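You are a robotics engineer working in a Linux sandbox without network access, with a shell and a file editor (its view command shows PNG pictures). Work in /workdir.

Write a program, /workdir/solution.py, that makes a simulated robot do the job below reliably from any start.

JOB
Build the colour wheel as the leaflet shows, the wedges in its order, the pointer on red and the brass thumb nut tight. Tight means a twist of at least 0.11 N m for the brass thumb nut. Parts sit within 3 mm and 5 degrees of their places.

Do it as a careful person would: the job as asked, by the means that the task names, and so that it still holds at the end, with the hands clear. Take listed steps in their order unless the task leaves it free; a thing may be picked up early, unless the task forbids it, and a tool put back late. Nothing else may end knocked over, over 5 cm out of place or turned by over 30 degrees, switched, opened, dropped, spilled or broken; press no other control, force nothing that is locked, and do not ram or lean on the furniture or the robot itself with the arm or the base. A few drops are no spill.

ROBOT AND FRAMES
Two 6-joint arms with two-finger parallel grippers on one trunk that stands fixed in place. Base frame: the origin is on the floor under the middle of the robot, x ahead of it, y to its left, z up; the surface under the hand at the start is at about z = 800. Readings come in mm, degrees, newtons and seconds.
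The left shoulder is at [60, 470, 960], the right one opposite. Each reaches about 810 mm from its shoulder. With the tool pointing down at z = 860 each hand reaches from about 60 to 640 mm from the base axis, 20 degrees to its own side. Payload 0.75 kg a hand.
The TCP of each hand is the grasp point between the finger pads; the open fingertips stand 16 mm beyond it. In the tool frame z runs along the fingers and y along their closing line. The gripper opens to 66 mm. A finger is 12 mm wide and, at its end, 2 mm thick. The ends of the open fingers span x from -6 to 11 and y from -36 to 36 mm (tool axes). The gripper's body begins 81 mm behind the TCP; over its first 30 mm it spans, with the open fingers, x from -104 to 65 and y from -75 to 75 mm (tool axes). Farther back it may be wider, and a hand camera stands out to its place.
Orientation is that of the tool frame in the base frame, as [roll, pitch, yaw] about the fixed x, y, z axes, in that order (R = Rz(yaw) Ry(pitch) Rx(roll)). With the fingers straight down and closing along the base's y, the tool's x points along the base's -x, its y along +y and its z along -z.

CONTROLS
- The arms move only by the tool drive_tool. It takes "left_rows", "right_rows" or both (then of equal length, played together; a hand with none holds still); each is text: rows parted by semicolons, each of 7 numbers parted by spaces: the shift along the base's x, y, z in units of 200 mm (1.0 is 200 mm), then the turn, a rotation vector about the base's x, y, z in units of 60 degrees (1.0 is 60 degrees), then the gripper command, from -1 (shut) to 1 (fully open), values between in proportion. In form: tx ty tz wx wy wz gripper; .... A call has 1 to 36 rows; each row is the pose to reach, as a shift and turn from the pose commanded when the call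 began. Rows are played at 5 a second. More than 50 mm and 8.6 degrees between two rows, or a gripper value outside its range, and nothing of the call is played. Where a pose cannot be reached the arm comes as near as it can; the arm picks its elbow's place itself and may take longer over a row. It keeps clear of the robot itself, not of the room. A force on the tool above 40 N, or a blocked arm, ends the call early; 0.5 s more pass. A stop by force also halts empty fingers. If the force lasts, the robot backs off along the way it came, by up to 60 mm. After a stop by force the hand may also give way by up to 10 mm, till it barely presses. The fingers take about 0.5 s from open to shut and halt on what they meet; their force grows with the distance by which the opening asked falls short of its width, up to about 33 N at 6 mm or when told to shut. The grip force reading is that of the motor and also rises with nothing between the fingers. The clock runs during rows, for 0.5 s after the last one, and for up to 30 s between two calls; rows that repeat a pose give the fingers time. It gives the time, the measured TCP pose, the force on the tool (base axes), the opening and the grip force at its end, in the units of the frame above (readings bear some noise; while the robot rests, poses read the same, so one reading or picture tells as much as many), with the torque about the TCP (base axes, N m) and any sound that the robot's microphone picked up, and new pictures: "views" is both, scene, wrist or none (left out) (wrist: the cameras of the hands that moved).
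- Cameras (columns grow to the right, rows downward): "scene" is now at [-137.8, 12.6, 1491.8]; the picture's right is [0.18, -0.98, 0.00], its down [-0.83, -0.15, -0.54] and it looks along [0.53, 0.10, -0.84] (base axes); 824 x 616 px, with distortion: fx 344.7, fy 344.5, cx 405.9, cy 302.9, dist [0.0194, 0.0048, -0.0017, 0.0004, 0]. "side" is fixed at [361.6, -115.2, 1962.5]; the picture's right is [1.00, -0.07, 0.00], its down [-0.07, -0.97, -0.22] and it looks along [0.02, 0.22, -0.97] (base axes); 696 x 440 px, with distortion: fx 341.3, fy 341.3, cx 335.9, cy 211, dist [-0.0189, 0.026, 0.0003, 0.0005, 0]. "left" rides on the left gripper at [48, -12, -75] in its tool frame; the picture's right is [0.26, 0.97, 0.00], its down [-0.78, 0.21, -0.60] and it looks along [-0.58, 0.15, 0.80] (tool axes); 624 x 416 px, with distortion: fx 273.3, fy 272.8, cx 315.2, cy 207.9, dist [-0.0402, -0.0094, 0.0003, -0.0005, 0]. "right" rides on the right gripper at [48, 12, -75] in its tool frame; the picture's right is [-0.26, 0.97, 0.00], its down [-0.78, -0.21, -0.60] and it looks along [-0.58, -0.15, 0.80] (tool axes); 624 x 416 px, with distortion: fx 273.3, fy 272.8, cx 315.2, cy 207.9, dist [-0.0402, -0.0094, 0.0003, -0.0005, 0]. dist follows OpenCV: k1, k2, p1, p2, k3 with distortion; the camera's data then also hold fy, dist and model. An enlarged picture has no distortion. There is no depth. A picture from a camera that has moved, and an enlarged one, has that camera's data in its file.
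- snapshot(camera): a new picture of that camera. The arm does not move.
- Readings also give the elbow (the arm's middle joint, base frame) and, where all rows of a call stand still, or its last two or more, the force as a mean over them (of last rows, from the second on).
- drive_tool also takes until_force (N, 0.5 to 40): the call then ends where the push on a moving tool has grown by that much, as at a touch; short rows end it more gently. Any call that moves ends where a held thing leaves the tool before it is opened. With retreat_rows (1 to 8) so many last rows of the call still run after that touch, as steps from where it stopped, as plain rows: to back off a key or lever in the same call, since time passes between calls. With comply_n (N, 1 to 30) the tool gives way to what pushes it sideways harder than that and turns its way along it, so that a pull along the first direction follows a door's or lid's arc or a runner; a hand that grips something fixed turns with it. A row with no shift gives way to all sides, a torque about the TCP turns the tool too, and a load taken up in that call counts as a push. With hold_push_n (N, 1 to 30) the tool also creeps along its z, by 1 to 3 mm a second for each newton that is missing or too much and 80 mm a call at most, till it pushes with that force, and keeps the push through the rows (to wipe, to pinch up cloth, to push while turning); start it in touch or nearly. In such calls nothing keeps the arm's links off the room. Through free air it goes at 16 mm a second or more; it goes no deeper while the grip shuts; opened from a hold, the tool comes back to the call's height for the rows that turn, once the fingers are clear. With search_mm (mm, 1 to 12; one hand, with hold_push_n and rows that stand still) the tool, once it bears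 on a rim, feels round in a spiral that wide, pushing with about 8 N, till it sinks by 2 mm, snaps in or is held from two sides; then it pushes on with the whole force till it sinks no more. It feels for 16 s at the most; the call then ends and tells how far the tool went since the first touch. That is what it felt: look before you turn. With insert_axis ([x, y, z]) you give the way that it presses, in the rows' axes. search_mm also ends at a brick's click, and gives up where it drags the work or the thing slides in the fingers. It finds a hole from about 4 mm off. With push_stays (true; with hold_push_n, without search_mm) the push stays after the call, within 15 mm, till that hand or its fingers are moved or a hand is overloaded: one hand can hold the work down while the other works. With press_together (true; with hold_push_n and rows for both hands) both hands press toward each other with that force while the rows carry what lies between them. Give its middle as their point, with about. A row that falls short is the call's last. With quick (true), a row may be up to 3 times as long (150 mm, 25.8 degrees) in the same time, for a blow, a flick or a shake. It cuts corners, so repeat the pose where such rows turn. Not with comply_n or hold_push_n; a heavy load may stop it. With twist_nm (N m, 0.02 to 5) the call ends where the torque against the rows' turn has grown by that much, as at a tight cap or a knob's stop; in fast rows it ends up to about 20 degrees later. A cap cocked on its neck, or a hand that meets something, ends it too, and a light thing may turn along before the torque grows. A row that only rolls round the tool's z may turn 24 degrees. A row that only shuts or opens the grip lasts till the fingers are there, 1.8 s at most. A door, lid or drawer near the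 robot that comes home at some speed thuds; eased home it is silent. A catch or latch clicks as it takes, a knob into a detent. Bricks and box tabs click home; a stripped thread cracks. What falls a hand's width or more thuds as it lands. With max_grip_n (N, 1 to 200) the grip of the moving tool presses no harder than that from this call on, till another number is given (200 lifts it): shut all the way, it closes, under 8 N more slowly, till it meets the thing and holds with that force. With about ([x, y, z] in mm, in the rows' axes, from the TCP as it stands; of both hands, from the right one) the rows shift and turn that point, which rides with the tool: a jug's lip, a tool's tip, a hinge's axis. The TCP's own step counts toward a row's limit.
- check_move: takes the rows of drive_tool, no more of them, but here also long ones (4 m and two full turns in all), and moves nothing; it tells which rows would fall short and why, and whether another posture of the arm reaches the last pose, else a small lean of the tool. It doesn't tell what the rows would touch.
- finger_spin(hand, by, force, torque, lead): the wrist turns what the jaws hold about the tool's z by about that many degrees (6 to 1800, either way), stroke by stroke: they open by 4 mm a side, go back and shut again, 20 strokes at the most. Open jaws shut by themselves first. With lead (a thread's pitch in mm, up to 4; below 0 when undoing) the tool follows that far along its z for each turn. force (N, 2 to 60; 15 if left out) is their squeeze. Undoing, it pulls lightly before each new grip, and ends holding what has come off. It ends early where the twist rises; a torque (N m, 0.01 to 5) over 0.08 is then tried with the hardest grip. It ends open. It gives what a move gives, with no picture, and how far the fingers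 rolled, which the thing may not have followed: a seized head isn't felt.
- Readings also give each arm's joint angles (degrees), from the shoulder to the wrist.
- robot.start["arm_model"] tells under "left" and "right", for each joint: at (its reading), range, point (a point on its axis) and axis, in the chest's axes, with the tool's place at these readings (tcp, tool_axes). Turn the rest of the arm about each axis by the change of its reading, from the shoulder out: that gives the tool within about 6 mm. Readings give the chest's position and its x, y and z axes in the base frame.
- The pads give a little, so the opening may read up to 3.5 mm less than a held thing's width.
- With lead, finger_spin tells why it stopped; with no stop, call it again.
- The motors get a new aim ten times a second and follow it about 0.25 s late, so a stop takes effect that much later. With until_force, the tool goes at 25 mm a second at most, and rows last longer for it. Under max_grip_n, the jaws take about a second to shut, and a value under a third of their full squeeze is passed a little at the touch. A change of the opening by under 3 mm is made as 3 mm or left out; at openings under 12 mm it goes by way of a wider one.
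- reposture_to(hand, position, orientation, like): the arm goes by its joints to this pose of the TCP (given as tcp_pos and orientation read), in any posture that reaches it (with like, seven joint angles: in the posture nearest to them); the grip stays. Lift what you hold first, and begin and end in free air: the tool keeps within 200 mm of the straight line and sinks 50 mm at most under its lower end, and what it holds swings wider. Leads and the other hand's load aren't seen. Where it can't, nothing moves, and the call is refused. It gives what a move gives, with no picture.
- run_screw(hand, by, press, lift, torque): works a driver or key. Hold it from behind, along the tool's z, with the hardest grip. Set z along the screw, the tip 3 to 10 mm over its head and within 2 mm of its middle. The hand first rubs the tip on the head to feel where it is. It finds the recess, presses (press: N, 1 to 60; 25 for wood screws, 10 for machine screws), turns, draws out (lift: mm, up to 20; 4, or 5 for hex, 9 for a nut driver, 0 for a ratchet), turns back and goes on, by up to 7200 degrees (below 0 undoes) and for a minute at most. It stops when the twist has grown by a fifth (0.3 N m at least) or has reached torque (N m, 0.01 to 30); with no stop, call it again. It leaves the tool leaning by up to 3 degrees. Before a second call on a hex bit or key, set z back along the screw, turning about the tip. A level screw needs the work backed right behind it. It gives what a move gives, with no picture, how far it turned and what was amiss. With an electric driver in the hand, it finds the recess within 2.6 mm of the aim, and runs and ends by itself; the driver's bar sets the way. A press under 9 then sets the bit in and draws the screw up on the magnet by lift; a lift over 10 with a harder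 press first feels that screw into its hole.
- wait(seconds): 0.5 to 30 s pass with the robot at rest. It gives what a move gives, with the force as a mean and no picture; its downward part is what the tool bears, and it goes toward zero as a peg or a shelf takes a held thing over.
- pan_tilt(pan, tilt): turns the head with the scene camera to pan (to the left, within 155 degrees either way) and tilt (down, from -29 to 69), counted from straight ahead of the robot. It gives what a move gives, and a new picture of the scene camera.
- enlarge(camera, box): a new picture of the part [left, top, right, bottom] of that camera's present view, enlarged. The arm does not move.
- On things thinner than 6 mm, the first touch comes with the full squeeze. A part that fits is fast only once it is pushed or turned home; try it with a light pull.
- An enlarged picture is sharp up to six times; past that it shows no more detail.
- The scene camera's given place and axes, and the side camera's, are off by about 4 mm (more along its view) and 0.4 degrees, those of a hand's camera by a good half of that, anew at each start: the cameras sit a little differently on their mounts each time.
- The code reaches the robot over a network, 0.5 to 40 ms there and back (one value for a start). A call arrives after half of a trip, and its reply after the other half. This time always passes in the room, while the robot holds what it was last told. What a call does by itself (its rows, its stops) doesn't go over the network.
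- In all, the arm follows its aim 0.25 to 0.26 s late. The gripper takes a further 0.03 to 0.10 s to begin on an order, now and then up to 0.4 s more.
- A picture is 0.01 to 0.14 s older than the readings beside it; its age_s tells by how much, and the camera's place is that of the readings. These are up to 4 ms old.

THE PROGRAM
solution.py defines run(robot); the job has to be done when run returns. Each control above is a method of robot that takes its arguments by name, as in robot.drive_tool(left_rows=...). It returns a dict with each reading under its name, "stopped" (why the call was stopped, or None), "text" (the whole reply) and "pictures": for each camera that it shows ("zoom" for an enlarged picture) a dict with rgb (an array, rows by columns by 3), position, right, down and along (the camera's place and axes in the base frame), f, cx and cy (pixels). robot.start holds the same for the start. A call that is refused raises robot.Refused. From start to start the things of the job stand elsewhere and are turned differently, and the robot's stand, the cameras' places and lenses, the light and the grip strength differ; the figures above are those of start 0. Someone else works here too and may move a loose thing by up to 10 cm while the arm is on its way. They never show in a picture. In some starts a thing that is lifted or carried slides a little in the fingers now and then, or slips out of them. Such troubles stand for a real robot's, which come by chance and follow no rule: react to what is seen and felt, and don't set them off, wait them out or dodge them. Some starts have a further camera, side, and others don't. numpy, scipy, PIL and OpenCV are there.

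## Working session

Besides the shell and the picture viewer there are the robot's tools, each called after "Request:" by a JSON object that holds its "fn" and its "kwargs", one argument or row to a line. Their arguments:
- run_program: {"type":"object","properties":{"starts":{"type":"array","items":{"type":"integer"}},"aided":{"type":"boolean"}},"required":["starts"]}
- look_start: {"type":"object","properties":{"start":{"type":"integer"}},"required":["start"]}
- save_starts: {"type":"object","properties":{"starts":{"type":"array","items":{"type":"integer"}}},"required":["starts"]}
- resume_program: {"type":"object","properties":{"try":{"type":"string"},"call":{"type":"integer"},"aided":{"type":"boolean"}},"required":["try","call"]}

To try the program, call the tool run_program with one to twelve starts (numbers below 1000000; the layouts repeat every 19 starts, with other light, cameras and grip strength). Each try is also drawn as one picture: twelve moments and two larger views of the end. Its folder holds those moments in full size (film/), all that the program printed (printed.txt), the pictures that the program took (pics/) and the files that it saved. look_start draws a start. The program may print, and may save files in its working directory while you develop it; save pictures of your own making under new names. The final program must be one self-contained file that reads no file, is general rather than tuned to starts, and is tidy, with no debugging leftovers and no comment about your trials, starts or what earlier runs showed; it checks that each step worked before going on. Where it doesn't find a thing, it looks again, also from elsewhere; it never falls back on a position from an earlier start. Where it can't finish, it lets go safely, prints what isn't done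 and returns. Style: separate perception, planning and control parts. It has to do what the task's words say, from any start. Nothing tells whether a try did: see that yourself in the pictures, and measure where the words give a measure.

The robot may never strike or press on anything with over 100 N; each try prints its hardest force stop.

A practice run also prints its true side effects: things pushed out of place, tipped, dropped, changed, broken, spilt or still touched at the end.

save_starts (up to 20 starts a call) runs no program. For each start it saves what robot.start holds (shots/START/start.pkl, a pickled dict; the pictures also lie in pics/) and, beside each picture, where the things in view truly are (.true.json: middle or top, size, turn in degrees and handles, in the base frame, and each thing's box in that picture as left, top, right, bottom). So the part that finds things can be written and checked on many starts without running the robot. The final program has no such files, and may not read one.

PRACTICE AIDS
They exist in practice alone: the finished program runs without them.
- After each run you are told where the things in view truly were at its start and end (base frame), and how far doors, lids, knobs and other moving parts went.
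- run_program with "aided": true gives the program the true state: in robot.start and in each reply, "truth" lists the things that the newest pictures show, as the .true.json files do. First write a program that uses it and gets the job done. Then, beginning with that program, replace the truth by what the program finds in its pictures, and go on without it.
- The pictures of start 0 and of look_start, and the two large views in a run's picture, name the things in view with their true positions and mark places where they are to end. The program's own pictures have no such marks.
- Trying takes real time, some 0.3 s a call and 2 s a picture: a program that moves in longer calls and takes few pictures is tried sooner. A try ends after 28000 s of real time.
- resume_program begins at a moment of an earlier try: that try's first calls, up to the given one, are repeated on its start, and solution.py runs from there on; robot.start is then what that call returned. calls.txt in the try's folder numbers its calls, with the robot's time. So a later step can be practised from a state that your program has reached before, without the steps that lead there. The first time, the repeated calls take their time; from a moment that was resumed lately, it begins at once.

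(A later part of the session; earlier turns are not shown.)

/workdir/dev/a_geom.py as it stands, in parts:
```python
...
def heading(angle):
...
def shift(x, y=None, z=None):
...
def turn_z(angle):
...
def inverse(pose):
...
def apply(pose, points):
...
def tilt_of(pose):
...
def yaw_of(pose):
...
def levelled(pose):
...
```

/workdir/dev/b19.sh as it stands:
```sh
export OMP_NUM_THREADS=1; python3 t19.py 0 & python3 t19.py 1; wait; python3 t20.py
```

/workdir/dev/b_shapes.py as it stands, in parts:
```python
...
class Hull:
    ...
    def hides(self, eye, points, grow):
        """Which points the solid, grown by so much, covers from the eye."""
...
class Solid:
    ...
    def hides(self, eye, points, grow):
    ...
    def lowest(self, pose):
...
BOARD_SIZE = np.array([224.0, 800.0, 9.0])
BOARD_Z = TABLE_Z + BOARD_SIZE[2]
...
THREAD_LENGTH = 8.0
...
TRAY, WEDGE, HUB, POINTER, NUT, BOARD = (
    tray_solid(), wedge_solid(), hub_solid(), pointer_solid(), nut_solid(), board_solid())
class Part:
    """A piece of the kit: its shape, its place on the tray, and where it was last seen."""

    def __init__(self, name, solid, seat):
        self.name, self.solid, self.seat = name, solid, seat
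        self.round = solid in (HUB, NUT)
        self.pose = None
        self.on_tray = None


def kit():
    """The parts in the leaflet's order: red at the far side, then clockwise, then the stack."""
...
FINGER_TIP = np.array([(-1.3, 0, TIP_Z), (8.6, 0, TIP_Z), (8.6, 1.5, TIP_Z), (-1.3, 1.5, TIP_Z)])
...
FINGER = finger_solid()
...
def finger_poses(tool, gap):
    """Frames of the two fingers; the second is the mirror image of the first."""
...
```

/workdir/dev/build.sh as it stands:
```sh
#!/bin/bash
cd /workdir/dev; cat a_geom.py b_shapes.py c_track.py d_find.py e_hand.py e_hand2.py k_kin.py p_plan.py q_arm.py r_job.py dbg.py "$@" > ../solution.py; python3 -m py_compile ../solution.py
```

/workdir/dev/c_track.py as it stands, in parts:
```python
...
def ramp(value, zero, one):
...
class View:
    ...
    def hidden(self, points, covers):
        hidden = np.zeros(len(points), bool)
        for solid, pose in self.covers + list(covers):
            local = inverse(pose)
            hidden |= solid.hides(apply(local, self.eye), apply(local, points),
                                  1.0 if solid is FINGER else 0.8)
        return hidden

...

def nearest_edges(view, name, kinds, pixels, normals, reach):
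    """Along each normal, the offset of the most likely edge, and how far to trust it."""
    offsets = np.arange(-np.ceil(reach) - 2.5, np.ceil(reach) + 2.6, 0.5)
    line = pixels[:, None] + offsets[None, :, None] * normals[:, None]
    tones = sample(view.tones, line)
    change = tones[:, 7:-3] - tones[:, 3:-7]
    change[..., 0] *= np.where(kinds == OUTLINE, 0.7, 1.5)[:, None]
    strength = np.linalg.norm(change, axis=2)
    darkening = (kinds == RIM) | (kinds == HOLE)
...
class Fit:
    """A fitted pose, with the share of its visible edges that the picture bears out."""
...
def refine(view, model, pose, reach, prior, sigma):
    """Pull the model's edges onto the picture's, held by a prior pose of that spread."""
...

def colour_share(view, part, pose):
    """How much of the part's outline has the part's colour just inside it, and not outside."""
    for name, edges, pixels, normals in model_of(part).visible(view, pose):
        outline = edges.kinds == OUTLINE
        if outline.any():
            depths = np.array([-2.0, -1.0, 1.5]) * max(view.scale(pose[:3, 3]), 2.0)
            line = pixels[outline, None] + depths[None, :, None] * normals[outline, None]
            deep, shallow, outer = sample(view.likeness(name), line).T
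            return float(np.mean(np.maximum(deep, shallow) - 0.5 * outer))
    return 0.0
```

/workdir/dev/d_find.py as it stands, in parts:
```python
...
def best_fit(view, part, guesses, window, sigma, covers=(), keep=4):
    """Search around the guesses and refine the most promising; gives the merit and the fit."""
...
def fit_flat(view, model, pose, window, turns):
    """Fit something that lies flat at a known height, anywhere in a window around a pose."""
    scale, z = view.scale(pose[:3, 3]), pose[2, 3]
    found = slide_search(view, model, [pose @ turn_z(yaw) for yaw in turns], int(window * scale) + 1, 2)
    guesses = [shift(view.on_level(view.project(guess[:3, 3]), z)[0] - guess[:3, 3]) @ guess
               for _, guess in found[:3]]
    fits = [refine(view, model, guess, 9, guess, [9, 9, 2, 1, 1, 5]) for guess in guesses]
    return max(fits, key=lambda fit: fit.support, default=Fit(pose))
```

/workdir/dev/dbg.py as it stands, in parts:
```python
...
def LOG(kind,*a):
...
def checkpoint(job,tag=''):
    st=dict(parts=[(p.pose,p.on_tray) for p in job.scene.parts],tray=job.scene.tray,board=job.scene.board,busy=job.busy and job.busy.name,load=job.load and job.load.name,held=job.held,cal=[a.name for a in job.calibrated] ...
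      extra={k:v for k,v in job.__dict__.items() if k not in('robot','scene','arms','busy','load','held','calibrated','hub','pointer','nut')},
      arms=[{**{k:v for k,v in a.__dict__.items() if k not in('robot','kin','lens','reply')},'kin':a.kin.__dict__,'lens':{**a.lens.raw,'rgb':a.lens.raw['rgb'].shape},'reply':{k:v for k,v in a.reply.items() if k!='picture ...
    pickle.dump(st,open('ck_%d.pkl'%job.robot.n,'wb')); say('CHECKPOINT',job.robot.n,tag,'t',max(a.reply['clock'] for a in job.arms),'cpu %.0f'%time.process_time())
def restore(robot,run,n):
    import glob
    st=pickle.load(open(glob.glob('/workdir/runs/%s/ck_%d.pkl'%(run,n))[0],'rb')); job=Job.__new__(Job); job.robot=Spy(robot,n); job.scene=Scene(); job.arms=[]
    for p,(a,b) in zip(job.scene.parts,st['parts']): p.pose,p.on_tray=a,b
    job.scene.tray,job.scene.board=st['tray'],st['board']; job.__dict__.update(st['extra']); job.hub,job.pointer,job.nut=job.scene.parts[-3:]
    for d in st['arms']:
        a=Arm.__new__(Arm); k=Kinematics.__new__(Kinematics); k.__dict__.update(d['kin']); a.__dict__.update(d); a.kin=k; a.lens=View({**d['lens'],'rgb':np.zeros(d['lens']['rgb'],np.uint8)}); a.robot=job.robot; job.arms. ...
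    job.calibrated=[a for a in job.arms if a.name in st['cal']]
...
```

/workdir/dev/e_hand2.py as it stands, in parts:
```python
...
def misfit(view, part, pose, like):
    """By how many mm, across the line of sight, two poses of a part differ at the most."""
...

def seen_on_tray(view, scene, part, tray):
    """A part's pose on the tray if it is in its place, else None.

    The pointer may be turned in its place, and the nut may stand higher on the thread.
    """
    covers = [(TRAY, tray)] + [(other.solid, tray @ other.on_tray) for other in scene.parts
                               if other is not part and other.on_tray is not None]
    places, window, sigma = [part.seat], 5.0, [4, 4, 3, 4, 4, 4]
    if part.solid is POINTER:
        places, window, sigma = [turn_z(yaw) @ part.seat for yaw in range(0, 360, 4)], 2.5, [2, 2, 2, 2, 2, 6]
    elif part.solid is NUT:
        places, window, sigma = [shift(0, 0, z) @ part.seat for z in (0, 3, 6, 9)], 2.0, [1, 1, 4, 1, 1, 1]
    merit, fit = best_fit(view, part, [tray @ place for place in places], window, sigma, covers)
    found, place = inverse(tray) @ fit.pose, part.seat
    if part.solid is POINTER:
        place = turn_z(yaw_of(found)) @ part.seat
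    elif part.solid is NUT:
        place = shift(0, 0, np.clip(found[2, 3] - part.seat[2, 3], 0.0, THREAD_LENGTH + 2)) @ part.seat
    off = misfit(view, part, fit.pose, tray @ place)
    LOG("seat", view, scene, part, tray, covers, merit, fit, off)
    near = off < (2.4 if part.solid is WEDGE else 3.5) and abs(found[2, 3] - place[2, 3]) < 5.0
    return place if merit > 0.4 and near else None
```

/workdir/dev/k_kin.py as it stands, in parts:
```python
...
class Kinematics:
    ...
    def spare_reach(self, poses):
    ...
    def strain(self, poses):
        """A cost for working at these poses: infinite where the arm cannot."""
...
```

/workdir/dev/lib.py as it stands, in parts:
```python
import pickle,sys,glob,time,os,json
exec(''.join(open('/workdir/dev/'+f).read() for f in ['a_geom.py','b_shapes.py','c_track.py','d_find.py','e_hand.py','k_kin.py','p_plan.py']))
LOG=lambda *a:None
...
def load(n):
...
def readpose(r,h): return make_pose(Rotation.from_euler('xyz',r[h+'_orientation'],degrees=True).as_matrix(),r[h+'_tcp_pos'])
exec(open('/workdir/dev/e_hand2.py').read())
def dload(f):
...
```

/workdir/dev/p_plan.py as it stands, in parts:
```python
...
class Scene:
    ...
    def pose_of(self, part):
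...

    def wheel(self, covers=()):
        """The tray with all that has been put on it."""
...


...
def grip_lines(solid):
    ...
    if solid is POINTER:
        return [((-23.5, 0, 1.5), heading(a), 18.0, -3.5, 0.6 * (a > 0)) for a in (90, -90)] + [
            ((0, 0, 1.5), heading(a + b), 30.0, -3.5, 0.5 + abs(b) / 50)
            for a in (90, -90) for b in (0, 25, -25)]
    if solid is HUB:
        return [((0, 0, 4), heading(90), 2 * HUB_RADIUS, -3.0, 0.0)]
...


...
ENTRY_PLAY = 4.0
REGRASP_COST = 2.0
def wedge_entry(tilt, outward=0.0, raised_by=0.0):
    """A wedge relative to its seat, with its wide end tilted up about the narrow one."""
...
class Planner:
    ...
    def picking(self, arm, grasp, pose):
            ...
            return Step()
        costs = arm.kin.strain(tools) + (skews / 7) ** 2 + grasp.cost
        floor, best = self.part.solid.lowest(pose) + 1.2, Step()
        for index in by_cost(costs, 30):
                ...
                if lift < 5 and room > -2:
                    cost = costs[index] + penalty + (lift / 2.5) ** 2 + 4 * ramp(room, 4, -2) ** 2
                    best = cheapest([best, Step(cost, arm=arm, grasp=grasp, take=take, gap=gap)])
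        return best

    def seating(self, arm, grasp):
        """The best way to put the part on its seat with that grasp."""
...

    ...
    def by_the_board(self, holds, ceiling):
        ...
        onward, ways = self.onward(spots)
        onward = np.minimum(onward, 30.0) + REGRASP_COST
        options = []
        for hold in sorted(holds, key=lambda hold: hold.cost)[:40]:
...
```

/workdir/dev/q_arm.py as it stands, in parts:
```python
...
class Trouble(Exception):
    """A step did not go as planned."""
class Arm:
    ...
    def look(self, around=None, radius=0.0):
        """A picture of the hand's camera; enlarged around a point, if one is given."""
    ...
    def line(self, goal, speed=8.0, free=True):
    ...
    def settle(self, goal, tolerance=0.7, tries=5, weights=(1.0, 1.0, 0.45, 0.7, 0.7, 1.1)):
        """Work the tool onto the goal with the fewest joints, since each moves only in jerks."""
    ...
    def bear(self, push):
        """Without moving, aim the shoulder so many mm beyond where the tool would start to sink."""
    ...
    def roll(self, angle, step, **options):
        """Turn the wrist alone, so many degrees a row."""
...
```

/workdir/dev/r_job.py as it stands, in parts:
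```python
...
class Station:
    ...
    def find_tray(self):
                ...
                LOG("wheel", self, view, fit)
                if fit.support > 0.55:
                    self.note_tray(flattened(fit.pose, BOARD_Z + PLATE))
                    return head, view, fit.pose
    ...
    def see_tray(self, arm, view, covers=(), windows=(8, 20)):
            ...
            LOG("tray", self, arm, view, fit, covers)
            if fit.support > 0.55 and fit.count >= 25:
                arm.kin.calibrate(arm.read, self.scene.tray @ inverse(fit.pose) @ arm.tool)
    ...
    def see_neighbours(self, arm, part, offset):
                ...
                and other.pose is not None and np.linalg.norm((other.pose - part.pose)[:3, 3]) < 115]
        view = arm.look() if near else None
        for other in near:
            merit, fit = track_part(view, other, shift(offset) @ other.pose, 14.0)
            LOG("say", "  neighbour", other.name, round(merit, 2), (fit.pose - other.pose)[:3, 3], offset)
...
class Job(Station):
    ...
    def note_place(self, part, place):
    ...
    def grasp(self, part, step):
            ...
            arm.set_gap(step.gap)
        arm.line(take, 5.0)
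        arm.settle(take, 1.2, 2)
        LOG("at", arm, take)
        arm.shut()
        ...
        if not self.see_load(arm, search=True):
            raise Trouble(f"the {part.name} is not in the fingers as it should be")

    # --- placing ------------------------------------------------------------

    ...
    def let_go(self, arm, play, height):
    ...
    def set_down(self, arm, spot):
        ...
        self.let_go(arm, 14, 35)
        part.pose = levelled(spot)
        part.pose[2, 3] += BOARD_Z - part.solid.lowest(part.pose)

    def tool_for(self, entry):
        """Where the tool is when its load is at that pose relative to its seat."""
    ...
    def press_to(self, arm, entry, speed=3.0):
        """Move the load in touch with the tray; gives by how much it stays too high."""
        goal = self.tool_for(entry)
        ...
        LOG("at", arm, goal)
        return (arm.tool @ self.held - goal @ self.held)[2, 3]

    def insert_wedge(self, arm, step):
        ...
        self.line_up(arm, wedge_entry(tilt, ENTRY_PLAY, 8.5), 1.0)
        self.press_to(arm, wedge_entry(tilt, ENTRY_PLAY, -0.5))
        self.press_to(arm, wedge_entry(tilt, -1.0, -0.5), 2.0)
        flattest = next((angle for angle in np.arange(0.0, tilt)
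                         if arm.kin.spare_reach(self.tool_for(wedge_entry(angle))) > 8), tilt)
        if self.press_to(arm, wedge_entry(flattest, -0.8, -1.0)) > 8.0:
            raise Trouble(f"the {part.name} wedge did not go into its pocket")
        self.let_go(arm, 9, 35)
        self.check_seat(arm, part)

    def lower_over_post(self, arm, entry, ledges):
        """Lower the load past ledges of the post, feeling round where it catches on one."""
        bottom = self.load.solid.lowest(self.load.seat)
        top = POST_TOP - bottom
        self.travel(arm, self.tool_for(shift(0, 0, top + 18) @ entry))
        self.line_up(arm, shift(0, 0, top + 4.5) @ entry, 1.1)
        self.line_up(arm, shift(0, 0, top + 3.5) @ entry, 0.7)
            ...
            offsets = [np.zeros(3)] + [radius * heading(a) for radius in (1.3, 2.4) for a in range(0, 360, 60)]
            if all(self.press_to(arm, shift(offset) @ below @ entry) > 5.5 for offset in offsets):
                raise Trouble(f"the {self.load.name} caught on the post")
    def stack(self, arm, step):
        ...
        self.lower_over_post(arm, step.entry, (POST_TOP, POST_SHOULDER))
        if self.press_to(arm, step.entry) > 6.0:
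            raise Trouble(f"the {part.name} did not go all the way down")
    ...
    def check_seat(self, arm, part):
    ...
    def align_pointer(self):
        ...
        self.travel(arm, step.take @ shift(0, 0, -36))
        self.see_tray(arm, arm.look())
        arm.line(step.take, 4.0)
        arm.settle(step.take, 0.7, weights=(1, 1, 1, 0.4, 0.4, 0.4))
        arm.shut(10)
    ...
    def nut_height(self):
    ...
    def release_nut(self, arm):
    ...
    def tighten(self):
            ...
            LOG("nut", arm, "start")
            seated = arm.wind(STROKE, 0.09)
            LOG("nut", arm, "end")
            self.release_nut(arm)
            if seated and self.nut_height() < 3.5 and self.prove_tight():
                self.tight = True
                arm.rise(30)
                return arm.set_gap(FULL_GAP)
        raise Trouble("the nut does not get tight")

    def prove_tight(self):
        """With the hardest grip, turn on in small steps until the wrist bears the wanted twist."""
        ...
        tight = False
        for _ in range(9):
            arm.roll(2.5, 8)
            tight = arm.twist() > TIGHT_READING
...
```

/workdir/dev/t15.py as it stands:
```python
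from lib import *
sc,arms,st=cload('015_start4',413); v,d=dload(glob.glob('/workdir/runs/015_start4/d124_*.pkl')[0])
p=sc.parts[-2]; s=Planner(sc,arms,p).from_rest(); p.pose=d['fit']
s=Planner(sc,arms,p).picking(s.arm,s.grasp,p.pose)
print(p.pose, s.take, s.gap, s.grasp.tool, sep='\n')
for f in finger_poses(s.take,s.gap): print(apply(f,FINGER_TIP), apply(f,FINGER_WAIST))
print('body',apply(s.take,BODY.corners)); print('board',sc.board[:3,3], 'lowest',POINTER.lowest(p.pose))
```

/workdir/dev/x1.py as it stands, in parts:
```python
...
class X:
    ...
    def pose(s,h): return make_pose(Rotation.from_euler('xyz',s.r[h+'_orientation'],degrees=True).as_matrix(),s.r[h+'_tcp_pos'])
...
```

```bash
cd /workdir/dev; python3 - <<'E'
def sub(f,*pairs):
    s=open(f).read()
    for a,b in zip(pairs[::2],pairs[1::2]):
        assert s.count(a)==1,(f,s.count(a),a)
        s=s.replace(a,b)
    open(f,'w').write(s)
import pickle,inspect
open('ed.py','w').write('''def sub(f,*pairs):
    s=open(f).read()
    for a,b in zip(pairs[::2],pairs[1::2]):
        assert s.count(a)==1,(f,s.count(a),a)
        s=s.replace(a,b)
    open(f,'w').write(s)
def between(f,a,b,new):
    s=open(f).read(); i=s.index(a); j=s.index(b,i) if b else len(s); open(f,'w').write(s[:i]+new+s[j:])
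''')
from ed import *
sub('c_track.py','''            hidden |= solid.hides(apply(local, self.eye), apply(local, points),
                                  1.0 if solid is FINGER else 0.8)
''','''            hidden |= solid.hides(apply(local, self.eye), apply(local, points),
                                  1.3 if solid is WEDGE else 0.9)
''')
sub('d_find.py','''               for _, guess in found[:3]]
    fits = [refine(view, model, guess, 9, guess, [9, 9, 2, 1, 1, 5]) for guess in guesses]
    return max(fits, key=lambda fit: fit.support, default=Fit(pose))
''','''               for _, guess in found[:3]]
    fits = [refine(view, model, guess, 9, guess, [9, 9, 4, 1, 1, 5]) for guess in guesses + [pose]]
    return max(fits, key=lambda fit: fit.support)
''')
E
python3 t21.py | grep rim; python3 t17.py '015*' | cut -c1-200; python3 t16.py | sed 's/np.float64//g;s/[()]//g' | cut -c1-200; bash b19.sh
```

```text
rim inner              n  1407 trust 0.80 agree 0.66 mean off 0.41 sd 0.69
rim outer              n    39 trust 1.00 agree 0.97 mean off 0.16 sd 0.43
0 board [ 2.68 -2.08] 0.2 0.65 | hub 0.96 [-3. -0.  8.] tilt 1/0 | pointer 0.80 [-0. -1.  6.] tilt 2/0 | nut 0.82 [4. 5. 0.] tilt 47/51
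17 board [-0.26 -1.21] 0.2 0.75 | hub 0.92 [2. 3. 3.] tilt 12/13 | pointer 0.95 [-6.  4. 13.] tilt 1/0 | nut 0.85 [2. 3. 3.] tilt 1/0
2 board [-0.3  -0.19] 0.1 0.62 | hub 0.98 [-1. -0.  0.] tilt 1/0 | pointer 0.92 [-7.  5.  5.] tilt 9/9 | nut 0.82 [-2.  0.  2.] tilt 1/0
4 board [-0.2  1.2] -0.1 0.58 | hub 0.92 [0. 1. 0.] tilt 1/0 | pointer 0.94 [-5.  2.  5.] tilt 25/27 | nut 0.71 [ 2.  1. -0.] tilt 6/3
6 board [ 4.09 -4.6 ] -0.3 0.68 | hub 0.72 [12.  6. -2.] tilt 2/0 | pointer 0.71 [ 3. -2.  4.] tilt 3/0 | nut 0.84 [5. 4. 3.] tilt 1/0
7 board [0.11 1.08] 0.1 0.74 | hub 0.97 [-2.  1.  4.] tilt 16/17 | pointer 0.83 [-3.  3.  9.] tilt 2/0 | nut 0.76 [-0.  2.  0.] tilt 1/0
86 [0.0, 0.44, 0.53, 0.55, 0.56, 0.57, 0.58, 0.58, 0.58, 0.61, 0.61, 0.61, 0.66, 0.7, 0.73, 0.74, 0.74, 0.75, 0.77, 0.77, 0.77, 0.77, 0.78, 0.78, 0.79, 0.79, 0.79, 0.79, 0.8, 0.8, 0.81, 0.81, 0.81, 0.
n 134 bad 2 time 0.60 xy err pct [0.03 0.63]
<8 support of good [0.49 0.67 0.75 0.8  0.93]
>=8 support of good [0.56 0.59 0.66 0.69 0.79]
uns/015_start4/d022 1 [0.85 0.62 4.85 3.81]
ns/015_start17/d035 3 [0.75 0.74 2.21 0.85]
```

```bash
cd /workdir/dev; python3 - <<'E'
from ed import *
old=open('old/v15/c_track.py').read()
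between('c_track.py','def nearest_edges','def colour_share',old[old.index('def nearest_edges'):old.index('def colour_share')])

# ---- nut on the post
between('e_hand2.py','def seen_on_tray',None,'''def seen_on_tray(view, scene, part, tray):
    """A part's pose on the tray if it is in its place, else None.

    The pointer may be turned in its place, and the nut may stand higher on the thread.
    """
    covers = [(TRAY, tray)] + [(other.solid, tray @ other.on_tray) for other in scene.parts
                               if other is not part and other.on_tray is not None]
    places, window, sigma = [part.seat], 5.0, [4, 4, 3, 4, 4, 4]
    if part.solid is POINTER:
        places = [turn_z(yaw) @ part.seat for yaw in range(0, 360, 4)]
        window, sigma = 2.5, [2, 2, 2, 2, 2, 6]
    elif part.solid is NUT:
        places = [shift(0, 0, z) @ part.seat for z in np.arange(0, THREAD_LENGTH + 2, 1.5)]
        window, sigma = 4.0, [2, 2, 4, 1, 1, 1]
    merit, fit = best_fit(view, part, [tray @ place for place in places], window, sigma, covers)
    found = inverse(tray) @ fit.pose
    if part.solid is POINTER:
        places = [turn_z(yaw_of(found)) @ part.seat]
    off, rise = min((misfit(view, part, fit.pose, tray @ place), abs((found - place)[2, 3]))
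                    for place in places)
    LOG("seat", view, scene, part, tray, covers, merit, fit, off)
    if merit < 0.4 or off > (2.8 if part.solid is WEDGE else 3.5) or rise > 6.0:
        return None
    return shift(found[:3, 3]) if part.solid is NUT else places[0]


''')

# ---- planner
sub('b_shapes.py','''        self.on_tray = None

''','''        self.on_tray = None
        self.takes, self.set_downs = [], 0

''','''"""A piece of the kit: its shape, its place on the tray, and where it was last seen."""''',
'''"""A piece of the kit: its shape and seat, where it was last seen, and how it was handled."""''')
sub('p_plan.py','''    def wheel(self, covers=()):''','''    def off_board(self, points):
        """How far the points lie beside the board (below zero over it)."""
        return (np.abs(apply(inverse(self.board), points)[..., :2]) - BOARD_SIZE[:2] / 2).max(axis=-1)

    def wheel(self, covers=()):''',
'''        return [((-23.5, 0, 1.5), heading(a), 18.0, -3.5, 0.6 * (a > 0)) for a in (90, -90)] + [
            ((0, 0, 1.5), heading(a + b), 30.0, -3.5, 0.5 + abs(b) / 50)
            for a in (90, -90) for b in (0, 25, -25)]
''','''        pinches = ((-23.5, 0, 18.0, 0.0), (0, 0, 30.0, 0.2), (0, 25, 30.0, 0.7),
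                   (0, -25, 30.0, 0.7), (27, 0, 15.0, 1.5))
        return [((x, 0, 1.5), heading(a + aslant), width, -3.5, cost + 0.3 * (a > 0))
                for x, aslant, width, cost in pinches for a in (90, -90)]
''',
'''        costs = arm.kin.strain(tools) + (skews / 7) ** 2 + grasp.cost
''','''        costs = arm.kin.strain(tools) + (skews / 7) ** 2 + grasp.cost + self.repetition(tools)
''',
'''                    cost = costs[index] + penalty + (lift / 2.5) ** 2 + 4 * ramp(room, 4, -2) ** 2
''','''                    cost = (costs[index] + penalty + (lift / 2.5) ** 2 + 4 * ramp(room, 4, -2) ** 2
                            + self.stubbing(take, gap, pose))
''',
'''    def seating(self, arm, grasp):''','''    def repetition(self, tools):
        """A cost for closing the fingers as in an earlier take that came to nothing."""
        return sum(3.0 * ramp(np.abs(tools[..., :3, 1] @ take[:3, 1]), 0.93, 0.99)
                   * ramp(np.linalg.norm(tools[..., :3, 3] - take[:3, 3], axis=-1), 30, 15)
                   for take in self.part.takes)

    def stubbing(self, tool, gap, pose):
        """A cost for fingertips that may meet the board's edge, or whatever lies beside it."""
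        level, off = self.part.solid.lowest(pose), self.scene.off_board(pose[:3, 3])
        if off > 0 or (off > -40 and tilt_of(pose) > 4):
            level = np.clip(BOARD_Z, level + 2, level + BOARD_SIZE[2])
        tips = np.vstack([apply(finger, FINGER_TIP) for finger in finger_poses(tool, gap)])
        off, height = self.scene.off_board(tips), tips[:, 2] - level
        return 4.0 * max((ramp(off, 8, -2) * ramp(height, 0.5, -4)).max(),
                         (ramp(off, 12, 35) * ramp(height, 8, -6)).max())

    def seating(self, arm, grasp):''',
'''        onward = np.minimum(onward, 30.0) + REGRASP_COST
''','''        onward = np.minimum(onward, 30.0) + REGRASP_COST * (1 + self.part.set_downs)
''')

sub('r_job.py','fit.support > 0.55:\n                    self.note_tray','fit.support > 0.5:\n                    self.note_tray',
'if fit.support > 0.55 and fit.count >= 25','if fit.support > 0.48 and fit.count >= 25',
'''        arm.line(take, 5.0)
        arm.settle(take, 1.2, 2)
''','''        part.takes.append(take)
        arm.line(take, 5.0, free=False)
        if (take - arm.tool)[:3, 3] @ take[:3, 2] < 5.0:
            arm.settle(take, 1.2, 2)
        else:
            arm.bear(0.0)
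''',
'''            raise Trouble(f"the {part.name} is not in the fingers as it should be")
''','''            raise Trouble(f"the {part.name} is not in the fingers as it should be")
        part.takes.clear()
''',
'''        part.pose = levelled(spot)
''','''        part.pose, part.set_downs = levelled(spot), part.set_downs + 1
''')
between('r_job.py','''        self.press_to(arm, wedge_entry(tilt, ENTRY_PLAY, -0.5))''','''    def lower_over_post''','''        flattest = next((angle for angle in np.arange(0.0, tilt)
                         if arm.kin.spare_reach(self.tool_for(wedge_entry(angle))) > 8), tilt)
        for inward in (1.5, 3.5):
            floor = self.press_to(arm, wedge_entry(tilt, ENTRY_PLAY, -0.5))[2] - 0.5
            self.press_to(arm, wedge_entry(tilt, -inward, floor + 0.8), 2.0)
            outward, _, high = self.press_to(arm, wedge_entry(flattest, -inward, -1.0))
            if outward - inward < 1.5 and high < 7.0:
                self.let_go(arm, 9, 35)
                return self.check_seat(arm, part)
            self.press_to(arm, wedge_entry(tilt, ENTRY_PLAY, 6.0))
        raise Trouble(f"the {part.name} wedge did not go into its pocket")

''')
sub('r_job.py','''"""Move the load in touch with the tray; gives by how much it stays too high."""''','''"""Move the load in touch with the tray; gives how far off it stays, in its seat's axes."""''',
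'''        return (arm.tool @ self.held - goal @ self.held)[2, 3]
''','''        return ((arm.tool - goal) @ self.held)[:3, 3] @ (self.scene.tray @ self.load.seat)[:3, :3]
''',
'''shift(offset) @ below @ entry) > 5.5''','''shift(offset) @ below @ entry)[2] > 5.5''',
'''if self.press_to(arm, step.entry) > 6.0''','''if self.press_to(arm, step.entry)[2] > 6.0''',
'''        view = arm.look()
        self.see_tray(arm, view)
        self.note_place(self.nut,''','''        self.see_tray(arm, arm.look())
        view = arm.look(self.scene.pose_of(self.nut)[:3, 3], 24)
        self.note_place(self.nut,''',
'''            LOG("nut", arm, "end")
            self.release_nut(arm)
            if seated and self.nut_height() < 3.5 and self.prove_tight():
''','''            LOG("nut", arm, "end")
            down = self.nut_height() < 3.5
            if resists and not down:
                arm.roll(-120, 20)
            self.release_nut(arm)
            if resists and down and self.prove_tight():
''','seated = arm.wind','resists = arm.wind','for _ in range(9):\n            arm.roll(2.5','for _ in range(14):\n            arm.roll(2.5')
E
sed -i "s/job.scene.tray,job.scene.board=st/[p.__dict__.update(x) for p,x in zip(job.scene.parts,st.get('more',[]))]; job.scene.tray,job.scene.board=st/; s/st=dict(parts=/st=dict(more=[dict(takes=p.takes,set_downs=p.set_downs) for p in job.scene.parts],parts=/" dbg.py
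python3 t15.py | tail -22 | head -14; python3 t16.py | sed 's/np.float64//g;s/[()]//g' | cut -c1-100; export OMP_NUM_THREADS=1; python3 t13.py 0 1 2 3 4 5 6 7 8 9 > r0.txt & python3 t13.py 10 11 12 13 14 15 16 17 18 > r1.txt; wait; cat r0.txt r1.txt
```

```text
 [ 611.4  -320.64  814.86]
 [ 610.29 -319.75  815.34]
 [ 616.92 -313.01  818.26]] [[ 625.03 -324.23  852.56]
 [ 606.13 -343.44  844.24]
 [ 595.83 -331.38  850.63]
 [ 610.43 -316.52  857.06]]
[[ 653.6  -342.14  802.23]
 [ 646.97 -348.88  799.31]
 [ 648.08 -349.76  798.83]
 [ 654.71 -343.02  801.75]] [[ 660.59 -352.47  837.02]
 [ 641.69 -371.69  828.7 ]
 [ 656.29 -379.39  824.2 ]
 [ 670.89 -364.54  830.63]]
body [[ 764.76 -344.46  903.3 ]
86 [0.01, 0.47, 0.65, 0.65, 0.66, 0.67, 0.68, 0.69, 0.71, 0.71, 0.71, 0.71, 0.74, 0.75, 0.76, 0.77, 
0 [407.  76.] red:r30>32(3.6) ora:l0>8(0.2) yel:l0>8(0.1) gre:l20>21(1.2) tea:l0>8(0.1) blu:r37>26(2.6) pur:l0>8(0.1) pin:r10>10*l10>13(0.4) hub:l0>0(0.0) poi:r25>25(2.4) nut:l26>25(2.9) sw180 3s
1 [ 516. -130.] red:r15>17(1.2) ora:l10>10*r15>17(0.8) yel:l35>20*t15 r15>17(0.6) gre:r0>8(0.1) tea:l35>20*t15 r10>13(0.4) blu:r5>9(0.1) pur:l10>10*r15>17(0.7) pin:r5>14(2.7) hub:l10>10*r10>10(0.3) poi:r28>0(2.1) nut:l18>25*t30 r5>5(0.3) sw150 6s
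2 [416. -80.] red:r0>8(0.1) ora:l0>0*r5>9(0.2) yel:l3>10*r5>9(0.2) gre:r0>8(0.1) tea:l15>15*r5>9(0.2) blu:r0>8(0.1) pur:l25>26(1.8) pin:r1>8(0.4) hub:l25>25(1.6) poi:r8>5(0.3) nut:l0>0*r0>0(0.1) sw165 5s
3 [402. -78.] red:r0>8(0.1) ora:l6>5*r25>26(1.9) yel:l0>0*r5>9(0.2) gre:r0>8(0.1) tea:l20>21(1.0) blu:r0>8(0.2) pur:l21>21(1.4) pin:r0>8(0.1) hub:l10>25(0.9) poi:r0>0(0.6) nut:l0>0*r0>0(0.0) sw165 4s
4 [516. -30.] red:r41>32(7.5) ora:l0>0*r35>36(3.3) yel:l33>20*t15 r30>31(2.5) gre:r0>4(1.6) tea:l10>10*l30>31(2.3) blu:r20>21(1.1) pur:l30>31(2.5) pin:r35>35*l30>31(2.5) hub:l30>30(2.4) poi:r21>20*t15 r20>20(1.0) nut:l27>30(7.1) sw45 6s
5 [466.  70.] red:r0>0*l35>36(3.9) ora:l25>30(5.6) yel:l10>13(0.6) gre:r0>0*l20>21(1.1) tea:l5>9(0.2) blu:r30>31(2.9) pur:l0>8(0.1) pin:r25>10*t15 l20>21(1.1) hub:l5>5(0.1) poi:r29>5*l5>5(0.1) nut:l0>0(0.1) sw195 7s
6 [366.  20.] red:r10>13(0.4) ora:l10>13(1.0) yel:l5>9(0.2) gre:r0>8(0.1) tea:l0>8(0.1) blu:r10>13(0.3) pur:l0>8(0.1) pin:r0>0*l20>21(1.1) hub:l0>0(0.0) poi:r5>5(0.1) nut:l0>0(0.0) sw195 3s
7 [316. -80.] red:r0>8(0.1) ora:r10>13(0.5) yel:l2>0*r0>8(0.1) gre:r0>8(0.1) tea:l11>13(0.6) blu:r1>9(1.4) pur:l5>9(0.2) pin:r0>8(0.1) hub:l2>15(0.3) poi:r0>0(0.0) nut:l15>15(3.2) sw105 4s
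8 [465.  60.] red:r40>42(6.7) ora:l25>30(6.4) yel:l15>17(0.8) gre:r0>0*l20>21(1.2) tea:l0>8(0.2) blu:r30>31(2.8) pur:l0>8(0.1) pin:r10>10*l20>21(1.2) hub:l4>5(0.1) poi:r0>0*l5>5(0.2) nut:l6>5(1.1) sw150 7s
9 [466. -30.] red:r17>26(1.2) ora:l0>0*r25>26(1.6) yel:l0>0*r20>21(1.4) gre:r0>8(0.1) tea:l15>17(1.0) blu:r10>13(0.5) pur:l20>21(1.1) pin:r25>25*l20>21(1.3) hub:l14>20(1.1) poi:r10>10(0.2) nut:l0>0*r20>20(2.6) sw120 5s
10 [ 417. -135.] red:r0>8(0.1) ora:l0>0*r20>21(1.2) yel:r5>9(0.2) gre:r0>8(0.1) tea:r12>13(2.9) blu:r0>8(0.1) pur:l0>0*r0>8(0.1) pin:r0>8(0.1) hub:l2>5*r0>0(0.0) poi:r0>0(0.0) nut:l0>0*r0>0(0.0) sw165 6s
11 [ 466. -130.] red:r0>8(0.1) ora:l5>5*r0>8(0.2) yel:l25>15*t15 r5>9(0.1) gre:r0>8(0.1) tea:l25>10*t15 r0>8(0.2) blu:r0>8(0.1) pur:l5>5*r5>9(0.2) pin:r2>9(0.3) hub:l5>5*r5>5(0.1) poi:r0>0(0.0) nut:l5>5*r0>0(0.1) sw165 6s
12 [466. -30.] red:r20>21(1.6) ora:r30>31(3.4) yel:l0>0*r20>21(1.4) gre:r0>8(0.1) tea:l15>17(1.0) blu:r10>13(0.5) pur:l20>21(1.1) pin:r19>25*l20>21(1.3) hub:l20>20(1.3) poi:r6>10(4.6) nut:l8>35(4.9) sw105 5s
13 [516. -30.] red:FAIL ora:l0>0*r35>36(3.3) yel:l0>0*r30>31(2.5) gre:r0>4(1.6) tea:l34>20*t15 l30>31(2.3) blu:r20>21(1.2) pur:l25>25(2.7) pin:r35>35*l30>31(2.5) hub:l30>30(2.4) poi:r20>20(1.3) nut:l19>45*t60 r30>30(4.5) sw105 5s
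14 [416. -30.] red:r10>13(1.5) ora:l0>0*r20>21(1.1) yel:l0>0*r15>17(0.8) gre:r5>9(2.1) tea:l10>13(0.4) blu:r5>9(0.2) pur:l5>9(0.3) pin:r5>14(2.4) hub:l5>15(0.4) poi:r5>5(0.4) nut:l15>15(2.1) sw90 3s
15 [466. -80.] red:r10>13(0.4) ora:l0>0*r10>13(0.6) yel:l0>0*r10>13(0.5) gre:r0>8(0.1) tea:l28>31(3.2) blu:r4>13(0.2) pur:l11>5*r10>13(0.6) pin:r0>13(2.2) hub:l27>35(2.4) poi:r18>10(2.3) nut:l5>5*r5>5(0.6) sw135 6s
16 [466.  20.] red:r35>32(6.8) ora:l0>0*r40>41(4.9) yel:l20>24(3.2) gre:r5>6(1.7) tea:l5>9(0.2) blu:r20>21(1.6) pur:l5>9(0.2) pin:r5>5*l30>31(2.4) hub:l10>10(0.5) poi:r23>25(3.6) nut:l15>15(1.6) sw105 5s
17 [316. -30.] red:r11>8(3.3) ora:r15>17(1.2) yel:l15>17(1.1) gre:r0>8(0.1) tea:l0>9(0.1) blu:r0>8(0.1) pur:l0>8(0.1) pin:r0>8(0.1) hub:l3>10(0.2) poi:r5>5(0.1) nut:l0>0(0.0) sw195 3s
18 [366.  70.] red:r22>26(2.3) ora:l0>8(0.1) yel:l6>9(0.8) gre:r10>13(0.6) tea:l0>8(0.1) blu:r20>21(1.1) pur:l0>8(0.1) pin:l12>13(2.7) hub:l0>0(0.0) poi:r20>20(1.6) nut:l0>0(0.0) sw195 2s
```

```bash
cd /workdir/dev; ls; wc -l a_geom.py b_shapes.py c_track.py d_find.py e_hand.py e_hand2.py k_kin.py p_plan.py q_arm.py r_job.py dbg.py y0.py z_run.py; cat build.sh; cat y0.py; cat z_run.py
```

```text
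a_geom.py
armdata.pkl
b19.sh
b_shapes.py
build.sh
c_track.py
d_find.py
dbg.py
e1.py
e2.py
e3.py
e4.py
e_hand.py
e_hand2.py
ed.py
k_kin.py
k_kin_old.py
lib.py
meas.py
mont.py
o0.pkl
o1.pkl
old
p_plan.py
q_arm.py
r0.txt
r1.txt
r_job.py
ref0.pkl
ref1.pkl
s1.py
t1.py
t10.py
t11.py
t12.py
t13.py
t14.py
t15.py
t16.py
t17.py
t18.py
t19.py
t2.py
t20.py
t21.py
t3.py
t4.py
t5.py
t6.py
t7.py
t8.py
t9.py
x0.py
x1.py
x2.py
x3.py
x4.py
x5.py
x6.py
x7.py
y0.py
z_run.py
   116 a_geom.py
   273 b_shapes.py
   270 c_track.py
   126 d_find.py
    31 e_hand.py
    87 e_hand2.py
   107 k_kin.py
   335 p_plan.py
   197 q_arm.py
   589 r_job.py
    77 dbg.py
     6 y0.py
     6 z_run.py
  2220 total
#!/bin/bash
cd /workdir/dev; cat a_geom.py b_shapes.py c_track.py d_find.py e_hand.py e_hand2.py k_kin.py p_plan.py q_arm.py r_job.py dbg.py "$@" > ../solution.py; python3 -m py_compile ../solution.py
def run(robot):
    job=Job(Spy(robot)); finish(job)
    if LEAFLET:
        p=robot.pan_tilt(pan=0,tilt=35)['pictures']['scene']; h=View(p); x,y=job.scene.board[:2,3]
        cv2.imwrite('leaflet.jpg',job.zoom(h,np.array([x+480,y,960.]),(40,330,170)).raw['rgb'][:,:,::-1])
LEAFLET=True
def run(robot):
    job = Job(robot)
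    job.build()
    job.leave()
    undone = job.undone()
    print("Not done: " + "; ".join(undone) + "." if undone else "The colour wheel is built.")
```

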